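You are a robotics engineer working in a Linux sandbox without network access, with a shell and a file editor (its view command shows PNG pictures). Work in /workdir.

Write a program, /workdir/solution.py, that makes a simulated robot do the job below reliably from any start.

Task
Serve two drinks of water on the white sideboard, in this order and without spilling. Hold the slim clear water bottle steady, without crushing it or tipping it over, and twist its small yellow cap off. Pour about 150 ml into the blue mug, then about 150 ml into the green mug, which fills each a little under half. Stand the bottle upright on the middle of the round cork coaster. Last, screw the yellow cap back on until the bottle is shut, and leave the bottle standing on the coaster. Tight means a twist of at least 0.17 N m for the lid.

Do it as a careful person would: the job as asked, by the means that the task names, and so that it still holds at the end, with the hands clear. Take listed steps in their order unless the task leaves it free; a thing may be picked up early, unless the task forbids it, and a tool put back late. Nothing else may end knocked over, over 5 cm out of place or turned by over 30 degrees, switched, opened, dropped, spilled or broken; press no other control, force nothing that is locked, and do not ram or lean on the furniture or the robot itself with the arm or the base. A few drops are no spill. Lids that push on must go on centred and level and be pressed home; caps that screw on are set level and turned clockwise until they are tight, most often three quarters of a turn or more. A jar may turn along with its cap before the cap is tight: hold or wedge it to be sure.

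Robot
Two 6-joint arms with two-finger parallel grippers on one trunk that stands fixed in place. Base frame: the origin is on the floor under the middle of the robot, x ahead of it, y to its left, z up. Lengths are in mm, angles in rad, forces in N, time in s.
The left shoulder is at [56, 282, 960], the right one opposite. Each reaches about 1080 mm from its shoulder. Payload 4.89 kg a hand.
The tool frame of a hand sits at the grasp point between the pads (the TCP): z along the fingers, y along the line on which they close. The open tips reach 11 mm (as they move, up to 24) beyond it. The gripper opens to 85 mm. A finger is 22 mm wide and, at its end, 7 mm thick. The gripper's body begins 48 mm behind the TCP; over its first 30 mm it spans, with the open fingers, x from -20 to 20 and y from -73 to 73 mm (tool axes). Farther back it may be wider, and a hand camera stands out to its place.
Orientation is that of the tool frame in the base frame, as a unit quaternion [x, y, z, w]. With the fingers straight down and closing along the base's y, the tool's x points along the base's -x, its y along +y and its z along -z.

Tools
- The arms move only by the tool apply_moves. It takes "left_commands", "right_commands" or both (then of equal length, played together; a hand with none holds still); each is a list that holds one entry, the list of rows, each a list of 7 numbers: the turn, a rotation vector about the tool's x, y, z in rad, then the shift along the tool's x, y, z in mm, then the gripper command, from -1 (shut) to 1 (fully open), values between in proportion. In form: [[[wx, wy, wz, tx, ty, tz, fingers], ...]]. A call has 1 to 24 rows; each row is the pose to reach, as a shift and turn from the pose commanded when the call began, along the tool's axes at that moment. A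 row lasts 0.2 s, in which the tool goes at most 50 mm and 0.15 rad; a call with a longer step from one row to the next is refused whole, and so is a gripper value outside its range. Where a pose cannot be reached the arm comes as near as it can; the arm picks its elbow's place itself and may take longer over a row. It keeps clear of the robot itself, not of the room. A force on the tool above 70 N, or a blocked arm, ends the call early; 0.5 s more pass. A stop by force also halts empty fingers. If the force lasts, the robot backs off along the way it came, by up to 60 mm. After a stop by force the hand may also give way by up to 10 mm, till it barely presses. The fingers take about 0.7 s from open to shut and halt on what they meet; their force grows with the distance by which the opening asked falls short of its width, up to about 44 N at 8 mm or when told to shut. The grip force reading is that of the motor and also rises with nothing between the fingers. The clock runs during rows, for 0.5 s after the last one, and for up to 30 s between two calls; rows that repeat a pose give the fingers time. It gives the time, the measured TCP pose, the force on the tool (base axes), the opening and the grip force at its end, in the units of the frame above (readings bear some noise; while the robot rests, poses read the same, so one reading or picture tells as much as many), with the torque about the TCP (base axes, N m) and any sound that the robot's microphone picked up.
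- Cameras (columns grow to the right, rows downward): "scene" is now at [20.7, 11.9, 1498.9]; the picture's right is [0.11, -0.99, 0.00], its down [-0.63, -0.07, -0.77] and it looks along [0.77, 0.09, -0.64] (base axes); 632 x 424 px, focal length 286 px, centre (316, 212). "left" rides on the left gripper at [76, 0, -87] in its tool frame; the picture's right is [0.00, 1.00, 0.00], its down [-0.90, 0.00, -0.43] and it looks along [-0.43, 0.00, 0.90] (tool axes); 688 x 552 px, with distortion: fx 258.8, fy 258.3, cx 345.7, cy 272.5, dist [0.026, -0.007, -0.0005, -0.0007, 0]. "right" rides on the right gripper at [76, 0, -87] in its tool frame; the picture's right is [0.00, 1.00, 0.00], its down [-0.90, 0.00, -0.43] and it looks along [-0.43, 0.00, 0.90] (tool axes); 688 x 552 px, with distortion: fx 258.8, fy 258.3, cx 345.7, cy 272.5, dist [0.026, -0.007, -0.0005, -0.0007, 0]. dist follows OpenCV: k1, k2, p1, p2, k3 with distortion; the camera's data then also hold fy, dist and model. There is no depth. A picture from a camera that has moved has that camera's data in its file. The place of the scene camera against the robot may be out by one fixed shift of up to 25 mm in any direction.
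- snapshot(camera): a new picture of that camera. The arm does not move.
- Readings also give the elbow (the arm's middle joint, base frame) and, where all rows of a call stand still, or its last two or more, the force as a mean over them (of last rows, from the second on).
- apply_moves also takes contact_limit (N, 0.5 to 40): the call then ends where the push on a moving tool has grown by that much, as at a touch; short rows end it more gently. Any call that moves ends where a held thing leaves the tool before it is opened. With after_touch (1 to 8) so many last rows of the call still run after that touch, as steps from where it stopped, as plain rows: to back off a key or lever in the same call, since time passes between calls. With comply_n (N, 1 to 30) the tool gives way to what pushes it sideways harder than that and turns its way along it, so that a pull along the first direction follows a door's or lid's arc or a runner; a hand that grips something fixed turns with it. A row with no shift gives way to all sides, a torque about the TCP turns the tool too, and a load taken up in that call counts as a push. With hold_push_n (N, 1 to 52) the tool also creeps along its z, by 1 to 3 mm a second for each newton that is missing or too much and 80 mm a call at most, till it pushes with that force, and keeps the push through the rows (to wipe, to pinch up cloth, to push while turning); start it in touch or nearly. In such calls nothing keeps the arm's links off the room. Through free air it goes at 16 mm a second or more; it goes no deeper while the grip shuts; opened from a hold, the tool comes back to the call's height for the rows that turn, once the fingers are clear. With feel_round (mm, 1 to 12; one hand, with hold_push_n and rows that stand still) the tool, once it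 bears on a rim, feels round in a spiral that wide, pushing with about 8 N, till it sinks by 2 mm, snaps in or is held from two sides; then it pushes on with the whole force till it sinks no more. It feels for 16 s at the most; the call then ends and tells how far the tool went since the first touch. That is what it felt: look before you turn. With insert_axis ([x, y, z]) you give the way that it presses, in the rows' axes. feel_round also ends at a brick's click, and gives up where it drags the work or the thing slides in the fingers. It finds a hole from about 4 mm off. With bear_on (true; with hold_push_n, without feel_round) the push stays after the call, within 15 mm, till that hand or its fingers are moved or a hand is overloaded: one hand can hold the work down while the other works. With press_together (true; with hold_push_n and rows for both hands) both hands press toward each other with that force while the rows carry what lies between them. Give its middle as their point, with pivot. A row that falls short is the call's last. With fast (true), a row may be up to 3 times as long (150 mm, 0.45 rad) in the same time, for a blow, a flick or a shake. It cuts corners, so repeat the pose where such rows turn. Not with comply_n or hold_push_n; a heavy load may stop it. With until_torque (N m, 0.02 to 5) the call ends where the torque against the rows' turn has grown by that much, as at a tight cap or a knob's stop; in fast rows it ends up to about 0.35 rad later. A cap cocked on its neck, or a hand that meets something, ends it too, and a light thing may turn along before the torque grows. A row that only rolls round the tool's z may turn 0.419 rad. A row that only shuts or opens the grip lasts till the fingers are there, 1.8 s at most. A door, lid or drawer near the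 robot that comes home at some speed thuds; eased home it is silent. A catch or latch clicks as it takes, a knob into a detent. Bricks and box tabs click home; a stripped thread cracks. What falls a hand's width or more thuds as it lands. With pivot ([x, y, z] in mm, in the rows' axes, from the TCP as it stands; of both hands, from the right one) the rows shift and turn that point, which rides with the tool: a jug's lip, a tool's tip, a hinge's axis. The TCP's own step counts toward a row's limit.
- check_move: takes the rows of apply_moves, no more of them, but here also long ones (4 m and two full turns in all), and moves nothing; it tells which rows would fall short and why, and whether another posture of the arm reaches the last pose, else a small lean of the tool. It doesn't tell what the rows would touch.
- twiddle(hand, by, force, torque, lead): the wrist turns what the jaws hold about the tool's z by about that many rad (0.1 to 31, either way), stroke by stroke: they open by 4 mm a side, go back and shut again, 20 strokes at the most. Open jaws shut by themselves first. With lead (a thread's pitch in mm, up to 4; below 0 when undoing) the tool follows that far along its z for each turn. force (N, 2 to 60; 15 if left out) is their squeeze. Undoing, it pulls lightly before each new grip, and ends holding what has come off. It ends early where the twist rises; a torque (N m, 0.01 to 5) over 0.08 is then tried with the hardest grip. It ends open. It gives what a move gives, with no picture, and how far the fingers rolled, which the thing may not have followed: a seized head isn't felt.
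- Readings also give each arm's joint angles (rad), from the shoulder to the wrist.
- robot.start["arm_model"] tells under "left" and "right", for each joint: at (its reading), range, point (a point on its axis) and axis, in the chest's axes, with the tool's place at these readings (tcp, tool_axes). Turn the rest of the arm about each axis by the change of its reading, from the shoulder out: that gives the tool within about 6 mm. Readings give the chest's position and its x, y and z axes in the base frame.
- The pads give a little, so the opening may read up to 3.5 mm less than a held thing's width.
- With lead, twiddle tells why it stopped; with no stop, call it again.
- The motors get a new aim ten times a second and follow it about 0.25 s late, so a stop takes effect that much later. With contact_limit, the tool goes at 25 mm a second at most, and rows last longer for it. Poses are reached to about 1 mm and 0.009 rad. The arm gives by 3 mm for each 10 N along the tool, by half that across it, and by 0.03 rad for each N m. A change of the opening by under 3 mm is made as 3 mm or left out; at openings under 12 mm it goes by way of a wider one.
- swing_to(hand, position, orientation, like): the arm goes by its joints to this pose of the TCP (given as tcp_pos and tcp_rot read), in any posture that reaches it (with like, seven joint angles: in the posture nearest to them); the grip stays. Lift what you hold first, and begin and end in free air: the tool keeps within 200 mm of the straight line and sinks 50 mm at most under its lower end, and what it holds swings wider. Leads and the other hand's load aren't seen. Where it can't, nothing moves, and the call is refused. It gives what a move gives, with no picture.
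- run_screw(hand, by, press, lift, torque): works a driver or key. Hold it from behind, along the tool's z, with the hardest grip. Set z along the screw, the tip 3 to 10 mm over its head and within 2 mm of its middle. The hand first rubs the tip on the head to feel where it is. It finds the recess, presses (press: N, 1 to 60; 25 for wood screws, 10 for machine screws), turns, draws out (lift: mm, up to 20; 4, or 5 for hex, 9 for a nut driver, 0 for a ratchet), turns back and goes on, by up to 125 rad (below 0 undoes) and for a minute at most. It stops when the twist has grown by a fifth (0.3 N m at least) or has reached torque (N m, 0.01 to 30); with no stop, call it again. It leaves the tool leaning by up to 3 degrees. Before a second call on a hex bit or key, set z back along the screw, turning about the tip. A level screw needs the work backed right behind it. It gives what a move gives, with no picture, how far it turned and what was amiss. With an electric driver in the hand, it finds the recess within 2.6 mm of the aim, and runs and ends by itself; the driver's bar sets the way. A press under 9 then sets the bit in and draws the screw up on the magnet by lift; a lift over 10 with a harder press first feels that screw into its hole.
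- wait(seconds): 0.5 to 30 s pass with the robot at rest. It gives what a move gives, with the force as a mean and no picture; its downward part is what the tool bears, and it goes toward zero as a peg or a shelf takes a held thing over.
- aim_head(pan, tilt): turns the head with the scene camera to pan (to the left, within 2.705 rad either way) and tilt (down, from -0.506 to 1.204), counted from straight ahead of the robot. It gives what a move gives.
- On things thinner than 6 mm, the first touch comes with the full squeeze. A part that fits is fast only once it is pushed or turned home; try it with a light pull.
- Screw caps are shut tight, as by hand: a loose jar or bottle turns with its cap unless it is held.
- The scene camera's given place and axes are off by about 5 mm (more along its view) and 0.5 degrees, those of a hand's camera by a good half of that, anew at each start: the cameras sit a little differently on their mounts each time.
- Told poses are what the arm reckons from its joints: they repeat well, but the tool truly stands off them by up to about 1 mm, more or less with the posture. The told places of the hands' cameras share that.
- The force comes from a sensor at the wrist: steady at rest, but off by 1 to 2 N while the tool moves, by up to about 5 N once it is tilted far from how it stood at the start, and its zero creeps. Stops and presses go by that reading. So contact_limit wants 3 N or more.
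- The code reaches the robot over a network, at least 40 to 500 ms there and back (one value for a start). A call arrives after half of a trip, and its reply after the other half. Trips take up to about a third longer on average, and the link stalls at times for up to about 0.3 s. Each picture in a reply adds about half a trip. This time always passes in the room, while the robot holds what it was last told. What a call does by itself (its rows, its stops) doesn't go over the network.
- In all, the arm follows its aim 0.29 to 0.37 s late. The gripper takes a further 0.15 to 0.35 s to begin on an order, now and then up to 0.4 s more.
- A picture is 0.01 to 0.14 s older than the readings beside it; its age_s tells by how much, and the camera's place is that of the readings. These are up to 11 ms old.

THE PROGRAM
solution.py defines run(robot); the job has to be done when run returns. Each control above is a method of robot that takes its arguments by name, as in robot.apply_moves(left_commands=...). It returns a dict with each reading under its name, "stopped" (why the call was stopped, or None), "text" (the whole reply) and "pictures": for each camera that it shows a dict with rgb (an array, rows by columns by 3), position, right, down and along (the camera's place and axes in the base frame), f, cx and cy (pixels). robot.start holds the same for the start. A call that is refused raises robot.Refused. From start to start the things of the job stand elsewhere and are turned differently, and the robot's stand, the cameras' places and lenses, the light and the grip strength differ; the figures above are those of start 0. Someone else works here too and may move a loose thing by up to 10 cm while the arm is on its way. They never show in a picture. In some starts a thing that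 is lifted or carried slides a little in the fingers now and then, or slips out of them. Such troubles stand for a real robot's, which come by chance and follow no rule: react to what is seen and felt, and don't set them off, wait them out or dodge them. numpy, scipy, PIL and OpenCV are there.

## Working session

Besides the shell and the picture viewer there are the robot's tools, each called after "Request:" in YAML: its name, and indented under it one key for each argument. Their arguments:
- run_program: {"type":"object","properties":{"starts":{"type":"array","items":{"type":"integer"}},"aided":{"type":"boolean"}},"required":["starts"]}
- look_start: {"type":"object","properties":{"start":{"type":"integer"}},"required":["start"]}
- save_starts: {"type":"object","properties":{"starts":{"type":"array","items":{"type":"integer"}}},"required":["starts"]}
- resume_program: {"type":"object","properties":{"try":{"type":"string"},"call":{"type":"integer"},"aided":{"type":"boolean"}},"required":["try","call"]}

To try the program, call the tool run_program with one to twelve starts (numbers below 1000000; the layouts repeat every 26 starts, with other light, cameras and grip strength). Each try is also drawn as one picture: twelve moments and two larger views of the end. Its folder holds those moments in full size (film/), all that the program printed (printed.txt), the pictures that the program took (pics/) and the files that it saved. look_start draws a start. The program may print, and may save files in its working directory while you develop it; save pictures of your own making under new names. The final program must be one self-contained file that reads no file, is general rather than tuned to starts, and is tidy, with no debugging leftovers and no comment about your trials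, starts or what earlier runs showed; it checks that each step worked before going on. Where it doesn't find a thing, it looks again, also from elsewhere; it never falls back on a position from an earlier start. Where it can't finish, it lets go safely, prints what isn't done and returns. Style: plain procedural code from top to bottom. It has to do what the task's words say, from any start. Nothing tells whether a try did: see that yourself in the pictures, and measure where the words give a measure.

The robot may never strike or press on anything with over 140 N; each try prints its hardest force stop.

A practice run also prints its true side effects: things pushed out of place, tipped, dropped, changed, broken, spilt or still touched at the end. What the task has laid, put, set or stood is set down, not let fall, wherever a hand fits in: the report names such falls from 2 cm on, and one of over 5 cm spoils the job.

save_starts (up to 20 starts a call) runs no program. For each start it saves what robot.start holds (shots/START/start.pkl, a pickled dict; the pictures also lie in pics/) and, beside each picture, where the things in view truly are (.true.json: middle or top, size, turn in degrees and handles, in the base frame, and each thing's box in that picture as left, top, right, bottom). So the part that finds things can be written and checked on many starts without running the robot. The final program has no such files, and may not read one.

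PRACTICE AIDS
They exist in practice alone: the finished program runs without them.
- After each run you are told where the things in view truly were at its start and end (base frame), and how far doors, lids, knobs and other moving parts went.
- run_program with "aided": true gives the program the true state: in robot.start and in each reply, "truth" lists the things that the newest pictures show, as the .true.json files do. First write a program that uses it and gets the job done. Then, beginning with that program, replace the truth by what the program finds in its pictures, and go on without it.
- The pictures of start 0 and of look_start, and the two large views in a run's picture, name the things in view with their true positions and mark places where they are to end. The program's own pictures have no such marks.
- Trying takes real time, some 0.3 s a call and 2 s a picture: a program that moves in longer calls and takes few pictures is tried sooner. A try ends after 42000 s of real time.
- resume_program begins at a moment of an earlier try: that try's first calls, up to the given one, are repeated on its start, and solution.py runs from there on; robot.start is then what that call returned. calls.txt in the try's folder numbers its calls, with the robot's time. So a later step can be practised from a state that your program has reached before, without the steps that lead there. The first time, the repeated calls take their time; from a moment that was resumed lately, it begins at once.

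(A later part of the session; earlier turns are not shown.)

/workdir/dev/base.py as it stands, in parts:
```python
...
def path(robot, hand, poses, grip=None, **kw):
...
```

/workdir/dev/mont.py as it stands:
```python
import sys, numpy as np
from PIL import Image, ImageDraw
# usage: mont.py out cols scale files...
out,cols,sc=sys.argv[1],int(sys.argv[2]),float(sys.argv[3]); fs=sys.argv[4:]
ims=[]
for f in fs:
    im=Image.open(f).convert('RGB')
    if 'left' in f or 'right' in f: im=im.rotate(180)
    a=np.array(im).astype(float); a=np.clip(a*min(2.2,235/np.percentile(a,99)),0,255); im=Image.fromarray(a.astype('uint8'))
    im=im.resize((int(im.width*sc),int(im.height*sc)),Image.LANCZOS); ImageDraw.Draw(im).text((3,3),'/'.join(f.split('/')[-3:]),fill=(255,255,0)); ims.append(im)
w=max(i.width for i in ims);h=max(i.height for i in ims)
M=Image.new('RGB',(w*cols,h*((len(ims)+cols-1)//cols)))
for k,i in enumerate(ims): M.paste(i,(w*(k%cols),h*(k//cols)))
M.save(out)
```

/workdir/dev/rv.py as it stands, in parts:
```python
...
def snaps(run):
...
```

```bash
cd /workdir && cat src/f_*.py src/g_*.py src/h_*.py 
```

```text
# ---------------------------------------------------------------- looking round

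def look(job, hand):
    view = as_view(job["robot"].snapshot(camera=hand)["pictures"][hand])
    if job["mounts"][hand] is None and job["opening"][hand] == 85:
        job["mounts"][hand] = fit_mount(view, *tool_pose(job, hand))
    return view if job["mounts"][hand] is None else shifted(view, job["mounts"][hand])


def survey(job):
    """Find the sideboard and all that stands on it, from as many lookouts as it takes."""
    anywhere = grid(np.arange(450, 1200, 8), np.arange(-750, 750, 8), np.arange(740, 920, 10))
    views = []
    for number in range(len(LOOKOUTS)):
        for hand in SIDE:
            travel(job, hand, [lookout(hand, number)])
        views += [look(job, hand) for hand in SIDE]
        if number == 0:
            continue
        feet = [find(views, name, anywhere, True) for name in (*MUGS, "coaster")]
        if any(foot is None for foot in feet):
            continue
        job["corner"], job["board axes"] = find_sideboard(views, np.median(feet, axis=0)[2] - 1)
        top = board_places(job, np.arange(0, BOARD_DEPTH, 3), np.arange(-1000, 0, 3))
        places = {name: find(views, name, top) for name in (*MUGS, "coaster", "shut bottle")}
        if all(foot is not None for foot in places.values()):
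            job["places"] = places
            job["handles"] = {name: find_handle(views, name, places[name]) for name in MUGS}
            job["clutter"] = find_clutter(views, job["corner"], job["board axes"])
            return
    raise RuntimeError("the bottle, a mug or the coaster is not to be seen")


def track(job, views, name):
    """Find a thing again near where it was. Gives how far it has moved, or None if not seen."""
    old = job["places"][name]
    for feet in (around(old, 6, 1.5), around(old, 130, 3)):
        foot = find(views, name, feet)
        if foot is not None:
            job["places"][name] = foot
            moved = np.linalg.norm(foot - old)
            if name in MUGS and moved > 12:
                job["handles"][name] = find_handle(views, name, foot)
            return moved
    return None


def look_again(job, name):
    """Bring all places up to date, and search for one thing till it is seen. Tells if any moved."""
    before = {other: foot for other, foot in job["places"].items()
              if other != job["bottle"] or job["holder"] is None}
    views = [look(job, hand) for hand in SIDE]
    seen = {other: track(job, views, other) is not None for other in before}[name]
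    for hand, number in itertools.product(("right", "left"), (3, 1, 2)):
        position, axes = tool_pose(job, hand)
        idle = not is_level(axes) and position[2] > job["corner"][2] + SAFE_HEIGHT
        if idle and not seen:
            travel(job, hand, [lookout(hand, number)])
            seen = track(job, [look(job, hand)], name) is not None
            travel(job, hand, [(position, axes)])
    need(seen, f"the {name} is not to be seen")
    return any(np.linalg.norm(job["places"][other] - before[other]) > 12 for other in before)


def measure_hold(job):
    """Find the bottle's foot in the frame of the hand that holds it. Gives the view as well."""
    position, axes = tool_pose(job, job["holder"])
    view = look(job, job["holder"])
    righted = level_hand(0.0) @ axes.T
    upright = dict(view, position=righted @ (view["position"] - position), axes=righted @ view["axes"])
    feet = around(-UP * GRIP_HEIGHT, 24, 2, np.arange(-40, 20, 1.5))
    foot = find([upright], job["bottle"], feet, True)
    need(foot is not None, "the bottle has slipped in the fingers")
    job["hold"] = foot @ level_hand(0.0)
    return view


# ---------------------------------------------------------------- the bottle

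def reach_round_bottle(job, hand):
    """Bring a hand's open fingers round the standing bottle, from the side."""
    name = job["bottle"]
    rest(job, OTHER[hand])
    rest(job, hand, level=True)
    for _ in range(5):
        foot = job["places"][name]
        yaw, room = plan_side_grip(job, hand, foot)
        need(room > 1, "there is no room for the hand beside the bottle")
        standoff, axes = foot + UP * GRIP_HEIGHT - STANDOFF * heading(yaw), level_hand(yaw)
        hop(job, hand, standoff + UP * 140, axes)
        if not look_again(job, name):
            travel(job, hand, [(standoff, axes)], 0.7)
            if centre_on_bottle(job, hand):
                return
    raise RuntimeError("the bottle isn't where the hand comes for it")


def centre_on_bottle(job, hand):
    """Put the grasp point on the axis of the bottle just ahead. Tells whether it was seen there."""
    name = job["bottle"]
    axes = level_hand(bearing(tool_pose(job, hand)[1][:, 2]))
    for _ in range(2):
        feet = around(job["places"][name], 14, 1.5, np.arange(-6, 7))
        foot = find([look(job, hand)], name, feet, True)
        if foot is None:
            return False
        job["places"][name] = foot
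        position, goal = tool_pose(job, hand)[0], foot + UP * GRIP_HEIGHT
        in_line = goal + axes[:, 2] * ((position - goal) @ axes[:, 2])
        travel(job, hand, [(in_line, axes), (goal, axes)], 0.3)
    return True


def grip_bottle(job, hand):
    """Close the fingers step by step, till they hold the soft bottle without crushing it."""
    for opening in (66, 57, 54):
        set_fingers(job, hand, opening)
        if opening < 60 and reading(job, hand, "grip_force") > 8:
            break
    need(reading(job, hand, "finger_gap") > opening + 0.8, "the fingers missed the bottle")
    job["holder"] = hand
    measure_hold(job)


def take_bottle(job, hand):
    """Grip the bottle. The first time, lift it a little and weigh the water in it."""
    reach_round_bottle(job, hand)
    empty = load_on(job, hand) if job["water"] is None else None
    grip_bottle(job, hand)
    if empty is not None:
        rise = job["places"][job["bottle"]][2] - job["corner"][2]
        job["corner"] = job["corner"] + UP * rise
        for name in (*MUGS, "coaster"):
            job["places"][name] = job["places"][name] + UP * rise
        position, axes = tool_pose(job, hand)
        travel(job, hand, [(position + UP * 14, axes)], 0.1)
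        water = (load_on(job, hand) - empty) / 9.81e-3 - BOTTLE_GRAMS
        measure_hold(job)
        need(job["hold"][0] > -GRIP_HEIGHT - 11, "the bottle slid down while it was weighed")
        job["water"] = water


def stand_bottle(job, foot):
    """Carry the bottle to a place and hold it just above."""
    hand = job["holder"]
    axes = level_hand(plan_side_grip(job, hand, foot)[0])
    measure_hold(job)
    travel(job, hand, plan_route(job, foot + UP * 20 - axes @ job["hold"], axes), 0.6)


def set_bottle_down(job, foot):
    """Lower the bottle on to a place just below it, and keep hold of it."""
    hand = job["holder"]
    axes = level_hand(bearing(tool_pose(job, hand)[1][:, 2]))
    measure_hold(job)
    settle(job, hand, foot + UP * 6 - axes @ job["hold"], axes)
    lower_to_touch(job, hand, 14, 5)
    position, axes = tool_pose(job, hand)
    job["places"][job["bottle"]] = position + axes @ job["hold"]


def grip_afresh(job):
    """Let the standing bottle settle upright, and hold it again."""
    hand, job["holder"] = job["holder"], None
    set_fingers(job, hand, 70)
    set_fingers(job, hand, 85)
    need(centre_on_bottle(job, hand), "the bottle doesn't stand where it was put")
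    grip_bottle(job, hand)


def release_bottle(job, hand):
    """Open the fingers and draw the hand back and up."""
    job["holder"] = None
    set_fingers(job, hand, 85)
    position, axes = tool_pose(job, hand)
    ahead = (job["places"][job["bottle"]] - position) @ axes[:, 2]
    travel(job, hand, [(position - np.clip(STANDOFF - ahead, 0, STANDOFF) * axes[:, 2], axes)], 0.4)
    rest(job, hand)


def hand_over(job):
    """Pass the bottle to the other hand by standing it where both can reach it."""
    hand = job["holder"]
    spot = free_spot(job, tool_pose(job, hand)[0],
                     lambda foot: min(plan_side_grip(job, side, foot)[1] for side in SIDE))
    stand_bottle(job, spot)
    set_bottle_down(job, spot)
    release_bottle(job, hand)
    if holds_cap(job):
        put_cap_down(job)
    take_bottle(job, OTHER[hand])


def stand_on_coaster(job):
    if job["holder"] is None:
        take_bottle(job, nearer_hand(job))
    look_again(job, "coaster")
    for _ in range(4):
        if plan_side_grip(job, job["holder"], job["places"]["coaster"])[1] < 5:
            hand_over(job)
        stand_bottle(job, job["places"]["coaster"] + UP * COASTER_HEIGHT)
        if not look_again(job, "coaster"):
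            break
    set_bottle_down(job, job["places"]["coaster"] + UP * COASTER_HEIGHT)
    grip_afresh(job)
    need(off_coaster(job) < 10, "the bottle isn't on the middle of the coaster")


def nearer_hand(job):
    return max(SIDE, key=lambda hand: min(plan_side_grip(job, hand, job["places"][job["bottle"]])[1], 5))


def off_coaster(job):
    return np.linalg.norm((job["places"][job["bottle"]] - job["places"]["coaster"])[:2])


# ---------------------------------------------------------------- pouring

def tilt_bottle(job, name, plan, start, end):
    positions, axes, _ = pour_poses(job, name, *plan, np.linspace(start, end, 20))
    travel(job, job["holder"], zip(positions, axes), 0.6)


def aim_at_mug(job, name):
    """Bring the half tilted bottle's lip over a mug. Gives the plan of the pour."""
    look_again(job, name)
    for _ in range(5):
        measure_hold(job)
        plan = plan_pour(job, name)
        if plan is None:
            hand_over(job)
            continue
        positions, axes, _ = pour_poses(job, name, *plan, np.linspace(0, AIM_TILT, 20))
        travel(job, job["holder"], plan_route(job, positions[0], axes[0]), 0.6)
        if look_again(job, name):
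            continue
        travel(job, job["holder"], zip(positions, axes), 0.6)
        foot = find_rim(measure_hold(job), name, job["places"][name])
        if foot is not None:
            job["places"][name] = foot
            return plan
        travel(job, job["holder"], zip(positions[::-1], axes[::-1]), 0.6)
        look_again(job, name)
    raise RuntimeError(f"the bottle can't be brought over the {name}")


def tip_out(job, name, plan, amount):
    """Pour an amount in one even stream, by tilting on as fast as the bottle empties."""
    rows = int(np.clip(amount / POUR_RATE / 0.2, 4, 20))
    left = job["water"] - amount
    brink = tilt_for(job["water"] + 25, 0)
    running = tilt_for(np.linspace(job["water"], left, rows), amount / (0.2 * rows))
    tilts = np.r_[running[0], running[0], running, running[-1] - 0.13, running[-1] - 0.26]
    tilts = np.minimum(tilts, brink + 0.11 * np.arange(1, len(tilts) + 1))
    tilt_bottle(job, name, plan, AIM_TILT, brink)
    stopped = play(job, job["holder"], zip(*pour_poses(job, name, *plan, tilts)[:2]))
    job["water"] = left
    job["served"][name] += amount
    need(not stopped, f"the pour was stopped: {stopped}")
    tilt_bottle(job, name, plan, tilts[-1], AIM_TILT)


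def gauge_mug(job, name, plan):
    hand = job["holder"]
    position, axes = tool_pose(job, hand)
    look(job, hand)


def pour(job, name):
    if job["holder"] is None:
        take_bottle(job, nearer_hand(job))
    plan = aim_at_mug(job, name)
    if job["served"][name] < DRINK - 15:
        tip_out(job, name, plan, DRINK - job["served"][name])
        gauge_mug(job, name, plan)
    tilt_bottle(job, name, plan, AIM_TILT, 0)
```

```bash
cd /workdir && cat src/i_*.py src/j_*.py dev/o_dry.py dev/o_log.py dev/lg.py dev/rv.py dev/build.sh
```

```text
# ---------------------------------------------------------------- the cap

def sight_from_above(job, name, height, lean):
    """The foot of a thing as the right hand's camera sees it from two sides, close by."""
    foot = job["places"][name]
    yaw = bearing(foot - SHOULDER["right"])
    first, second = (cap_grip(foot + UP * (height + 30) - 30 * heading(way), way, lean)
                     for way in (yaw - 0.5, yaw + 0.5))
    hop(job, "right", *first)
    views = [look(job, "right")]
    travel(job, "right", [second])
    views.append(look(job, "right"))
    return find(views, name, around(foot, 12, 1, np.arange(-4, 5)), True), yaw


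def holds_cap(job):
    return job["opening"]["right"] < 30 and 27 < reading(job, "right", "finger_gap") < 35


def unscrew_cap(job):
    """Twist the cap off the bottle that the left hand holds on the sideboard."""
    job["opening"]["right"] = 50
    foot, yaw = sight_from_above(job, "shut bottle", CAP_SEAT, 0.0)
    need(foot is not None, "the cap is not to be seen on the bottle")
    travel(job, "right", [cap_grip(foot + UP * (CAP_SEAT + 30), yaw, 0.0)])
    settle(job, "right", *cap_grip(foot + UP * CAP_SEAT, yaw, 0.0))
    set_fingers(job, "right", 36)
    set_fingers(job, "right", 26)
    need(holds_cap(job), "the fingers missed the cap")
    job["now"] = job["robot"].twiddle(hand="right", by=-12, force=25, lead=-3)
    need("come off" in (job["now"]["stopped"] or ""), "the cap didn't come off")
    position, axes = tool_pose(job, "right")
    stuck = play(job, "right", [(position + UP * up, axes) for up in range(3, 31, 3)], contact_limit=6)
    need(not stuck, "the cap still hangs on its thread")
    job["bottle"] = "open bottle"
    job["places"]["open bottle"] = job["places"].pop("shut bottle")


def put_cap_down(job):
    """Set the cap down on a free spot, open side down."""
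    position, axes = tool_pose(job, "left")
    taken = np.vstack([np.linspace(position, position - HAND_LENGTH * axes[:, 2], 6),
                       job["places"]["open bottle"], job["places"]["coaster"]])
    spot = free_spot(job, SHOULDER["right"], lambda foot: min(
        room_over_cap(job, foot, 0.0, 0.5), room_over_cap(job, foot, 0.5, 0.5),
        flat_distance(taken, foot).min() - 190))
    job["places"]["cap"] = spot
    yaw = bearing(spot - SHOULDER["right"])
    hop(job, "right", *cap_grip(spot + UP * 8, yaw, 0.0))
    need(holds_cap(job), "the cap has slipped from the fingers")
    lower_to_touch(job, "right", 16, 3)
    set_fingers(job, "right", 50)
    position, axes = tool_pose(job, "right")
    travel(job, "right", [(position + UP * 40, axes)])
    job["opening"]["right"] = 85
    rest(job, "right")


def open_bottle(job):
    if job["bottle"] == "shut bottle":
        take_bottle(job, "left")
        spot = free_spot(job, job["places"]["shut bottle"], lambda foot: min(
            plan_side_grip(job, "left", foot)[1], room_over_cap(job, foot + UP * (CAP_SEAT + 30))))
        stand_bottle(job, spot)
        set_bottle_down(job, spot)
        grip_afresh(job)
        unscrew_cap(job)
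        rest(job, "right")


def pick_cap_up(job, lean):
    for _ in range(3):
        look_again(job, "cap")
        job["opening"]["right"] = 50
        foot, yaw = sight_from_above(job, "cap", 0, lean)
        if foot is not None:
            travel(job, "right", [cap_grip(foot + UP * 30, yaw, lean)])
            settle(job, "right", *cap_grip(foot, yaw, lean))
            set_fingers(job, "right", 36)
            set_fingers(job, "right", 26)
            need(holds_cap(job), "the fingers missed the cap")
            del job["places"]["cap"]
            return
        rest(job, "right")
    raise RuntimeError("the cap isn't where the hand comes for it")


def twist(job, foot, angle, push, torque):
    """Turn the held cap about its upright axis while pressing it down. Tells if it went tight."""
    position, axes = tool_pose(job, "right")
    turns = rotation(np.outer(np.linspace(0, angle, int(abs(angle) / 0.13) + 2)[1:], UP))
    return play(job, "right", [(foot + turn @ (position - foot), turn @ axes) for turn in turns],
                hold_push_n=push, insert_axis=(-UP @ axes).tolist(), until_torque=torque)


def close_bottle(job):
    """Set the cap on the neck and turn it clockwise, stroke by stroke, until it is tight."""
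    if job["holder"] == "right":
        release_bottle(job, "right")
    lean, half_stroke = plan_twist(job, job["places"]["open bottle"] + UP * CAP_SEAT)
    if lean and holds_cap(job):
        put_cap_down(job)
    if not holds_cap(job):
        pick_cap_up(job, lean)
    if job["holder"] is None and nearer_hand(job) == "left":
        take_bottle(job, "left")
    foot, yaw = sight_from_above(job, "open bottle", CAP_SEAT, lean)
    need(foot is not None, "the bottle's neck is not to be seen")
    need(holds_cap(job), "the cap has slipped from the fingers")
    travel(job, "right", [cap_grip(foot + UP * (CAP_SEAT + 30), yaw + half_stroke, lean)])
    settle(job, "right", *cap_grip(foot + UP * (LIP_HEIGHT + 4), yaw + half_stroke, lean))
    lower_to_touch(job, "right", 14, 3)
    push = 4 if job["holder"] else 20
    for _ in range(int(7 / half_stroke)):
        tight = twist(job, foot, -2 * half_stroke, push, TIGHT)
        if tight:
            break
        position, axes = tool_pose(job, "right")
        travel(job, "right", [(position + UP * 0.3 * (push - 4), axes)])
        set_fingers(job, "right", 42)
        position, axes = tool_pose(job, "right")
        turns = rotation(np.outer(np.linspace(0, 2 * half_stroke, 12), UP))
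        travel(job, "right", [(foot + turn @ (position - foot), turn @ axes) for turn in turns])
        set_fingers(job, "right", 26)
    need(tight, "the cap doesn't go tight")
    job["bottle"] = "shut bottle"
    job["places"]["shut bottle"] = job["places"].pop("open bottle")
    clear_hands(job)
    look_again(job, "shut bottle")
    need(off_coaster(job) < 12, "the bottle isn't on the middle of the coaster")


# ---------------------------------------------------------------- the job

def clear_hands(job):
    """Set down whatever the hands hold and take them out of the way."""
    if not job["places"]:
        return
    if not is_level(tool_pose(job, "right")[1]):
        set_fingers(job, "right", 50)
        position, axes = tool_pose(job, "right")
        travel(job, "right", [(position + UP * 25, axes)], 0.3)
        job["opening"]["right"] = 85
        rest(job, "right")
    for hand in SIDE:
        if is_level(tool_pose(job, hand)[1]):
            release_bottle(job, hand)


def new_job(robot):
    return {"robot": robot, "now": robot.start, "opening": dict.fromkeys(SIDE, 85),
            "mounts": dict.fromkeys(SIDE), "places": {}, "bottle": "shut bottle",
            "holder": None, "water": None, "served": dict.fromkeys(MUGS, 0.0)}


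def run(robot):
    job = new_job(robot)
    survey(job)
    open_bottle(job)
    for name in MUGS:
        pour(job, name)
    stand_on_coaster(job)
    close_bottle(job)


def tip_out(job, name, plan, amount):
    tilt_bottle(job, name, plan, AIM_TILT, AIM_TILT + 0.15)
    job["water"] -= amount
    job["served"][name] += amount
    tilt_bottle(job, name, plan, AIM_TILT + 0.15, AIM_TILT)


# ======== development overlay: log
import json as _json, sys as _sys, traceback as _tb, time as _time
_LOG = []
_JOB = {}
def _where(skip=2):
    f = _sys._getframe(skip); out = []
    while f and f.f_code.co_name != "run":
        out.append(f.f_code.co_name); f = f.f_back
    return [n for n in out[::-1] if n[0] not in "<_"]
def _plain(o):
    return np.round(o, 4).tolist() if isinstance(o, (np.ndarray, np.generic)) else str(o)
def _log(**kw):
    _LOG.append(_json.dumps(kw, default=_plain))
class _Robot:
    def __init__(self, robot):
        self.r, self.start, self.Refused, self.n = robot, robot.start, robot.Refused, 0
    def __getattr__(self, name):
        def _f(**kw):
            self.n += 1
            r = getattr(self.r, name)(**kw)
            args = {k: (v[0] if "tip_out" in _where() else [len(v[0]), v[0][-1]]) if k.endswith("commands") else v for k, v in kw.items()}
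            _log(n=self.n, call=name, where=_where(), args=args, r={k: v for k, v in r.items() if k not in ("pictures",)},
                 job={k: v for k, v in _JOB.get("j", {}).items() if k not in ("robot", "now")})
            return r
        return _f
def _spy(name):
    inner = globals()[name]
    def _g(*a, **k):
        out = inner(*a, **k)
        _log(fn=name, where=_where(), name=[x for x in a if isinstance(x, str)], out=out)
        return out
    globals()[name] = _g
for _n in ("find", "load_on", "plan_pour", "plan_twist", "free_spot", "water_in_bottle", "water_in_mug"):
    if _n in globals(): _spy(_n)
_new_job, _run = new_job, run
def new_job(robot):
    _JOB["j"] = _new_job(robot); return _JOB["j"]
def run(robot):
    try:
        _run(_Robot(robot))
    except Exception as e:
        print("FAIL", repr(e)[:300], [f.name for f in _tb.extract_tb(e.__traceback__)][2:])
    open("log.jsonl", "w").write("\n".join(_LOG))
import json,sys,glob,numpy as np
def load(run):
    return [json.loads(l) for l in open(f'/workdir/runs/{run}/log.jsonl')]
def line(e):
    if 'fn' in e: return f"    {e['fn']} {e['name']} {np.round(e['out'],1).tolist() if e['out'] is not None else None}"
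    r=e['r']; a=e['args']; h=a.get('hand') or a.get('camera') or ('right' if 'right_commands' in a else 'left')
    o=f"{e['n']} {'/'.join(w for w in e['where'][-4:] if w not in('play','travel','look'))} {h[0]}"
    if e['call']=='snapshot': return o+' snap'
    return o+f" t{r['t']} {r[h+'_tcp_pos']} F{r[h+'_wrist_force']} Tz{r[h+'_torque'][2]} g{r[h+'_finger_gap']}/{r[h+'_grip_force']} {r['stopped'] or ''} {r.get('heard','')}".replace(', ',',')
if __name__=='__main__':
    L=load(sys.argv[1]); a=int(sys.argv[2]); b=int(sys.argv[3]) if len(sys.argv)>3 else 9999; n=0
    if a<0: a+=max(e.get('n',0) for e in L)+1
    for e in L:
        n=e.get('n',n)
        if a<=n<=b:
            o=line(e)
            if 'T' in sys.argv and e.get('r',{}).get('truth'): o+=' '+str([(x['centre'],x['yaw'],x['tilt']) for x in e['r']['truth'] if x.get('size',[0,0,0])[0] in(64,32)]).replace('.0','').replace(', ',',')
            print(o)
import glob,pickle,time,json,sys,os
sys.path.insert(0,'/workdir/dev')
from lg import load,line
import cam
from PIL import Image
exec(''.join(open(f).read() for f in sorted(glob.glob('/workdir/src/*.py'))))
np.set_printoptions(precision=1,suppress=True,linewidth=200)
def snaps(run):
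    S=[e for e in load(run) if e.get('call')=='snapshot']
    fs=[f for f in sorted(glob.glob(f'/workdir/runs/{run}/pics/*.png')) if not os.path.basename(f).startswith('000')]
    last=None; L=load(run)
    for e in L:
        if 'call' in e and e['call']!='snapshot': last=e['r']
        elif 'call' in e: e['now']=last
    S=[e for e in L if e.get('call')=='snapshot']
    assert len(S)==len(fs),(len(S),len(fs))
    M=L[[i for i,e in enumerate(L) if 'job' in e][-1]]['job']['mounts']
    for e,f in zip(S,fs): e['file']=f; e['hand']=e['args']['camera']; e['mount']=M[e['hand']]
    return S
def view_of(e,raw=False):
    v=as_view(cam.load(e['file']))
    return v if raw or e['mount'] is None else shifted(v,np.array(e['mount']))
def pose_of(e): return tool_pose(e,e['hand'])
def upright_of(e):
    v=view_of(e); p,A=pose_of(e); R=level_hand(0.)@A.T
    return dict(v,position=R@(v['position']-p),axes=R@v['axes'])
cd /workdir; cat src/*.py > solution.py; for o in "$@"; do cat dev/o_$o.py >> solution.py; done; python3 -c "import ast;ast.parse(open('solution.py').read())"; wc -l solution.py
```

```bash
cd /workdir && ls runs | tail -12 && cat > dev/x1.py <<'E'
exec(open('/workdir/dev/rv.py').read())
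for run in ['013_start26','013_start3','013_start43','013_start38']:
    S=snaps(run)
    print(run)
    for e in S[-6:]: print('  ',e['n'],os.path.basename(e['file']),e['where'])
E
python3 dev/x1.py
```

```text
011_start0
011_start12
011_start17
011_start3
012_start0
012_start12
012_start17
012_start3
013_start26
013_start3
013_start38
013_start43
013_start26
   117 143_left.png ['stand_on_coaster', 'set_bottle_down', 'measure_hold', 'look']
   122 148_left.png ['stand_on_coaster', 'grip_afresh', 'centre_on_bottle', 'look']
   124 151_left.png ['stand_on_coaster', 'grip_afresh', 'centre_on_bottle', 'look']
   129 156_left.png ['stand_on_coaster', 'grip_afresh', 'grip_bottle', 'measure_hold', 'look']
   131 159_right.png ['close_bottle', 'sight_from_above', 'look']
   133 161_right.png ['close_bottle', 'sight_from_above', 'look']
013_start3
   116 140_left.png ['pour', 'aim_at_mug', 'measure_hold', 'look']
   118 142_left.png ['pour', 'aim_at_mug', 'look_again', 'look']
   119 143_right.png ['pour', 'aim_at_mug', 'look_again', 'look']
   121 146_left.png ['pour', 'aim_at_mug', 'measure_hold', 'look']
   123 148_left.png ['pour', 'aim_at_mug', 'look_again', 'look']
   124 149_right.png ['pour', 'aim_at_mug', 'look_again', 'look']
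013_start43
   119 147_left.png ['pour', 'aim_at_mug', 'measure_hold', 'look']
   121 149_left.png ['pour', 'aim_at_mug', 'look_again', 'look']
   122 150_right.png ['pour', 'aim_at_mug', 'look_again', 'look']
   124 152_left.png ['pour', 'aim_at_mug', 'measure_hold', 'look']
   126 155_left.png ['pour', 'aim_at_mug', 'look_again', 'look']
   127 156_right.png ['pour', 'aim_at_mug', 'look_again', 'look']
013_start38
   101 125_left.png ['pour', 'aim_at_mug', 'measure_hold', 'look']
   104 129_left.png ['pour', 'aim_at_mug', 'look_again', 'look']
   105 130_right.png ['pour', 'aim_at_mug', 'look_again', 'look']
   107 132_right.png ['pour', 'aim_at_mug', 'look_again', 'look']
   110 135_right.png ['pour', 'aim_at_mug', 'look_again', 'look']
   113 139_right.png ['pour', 'aim_at_mug', 'look_again', 'look']
```

```bash
cd /workdir && python3 dev/mont.py /tmp/m.png 2 1.0 runs/013_start26/pics/159_right.png runs/013_start26/pics/161_right.png runs/013_start3/pics/146_left.png runs/013_start43/pics/152_left.png
```

```text
(no output)
```

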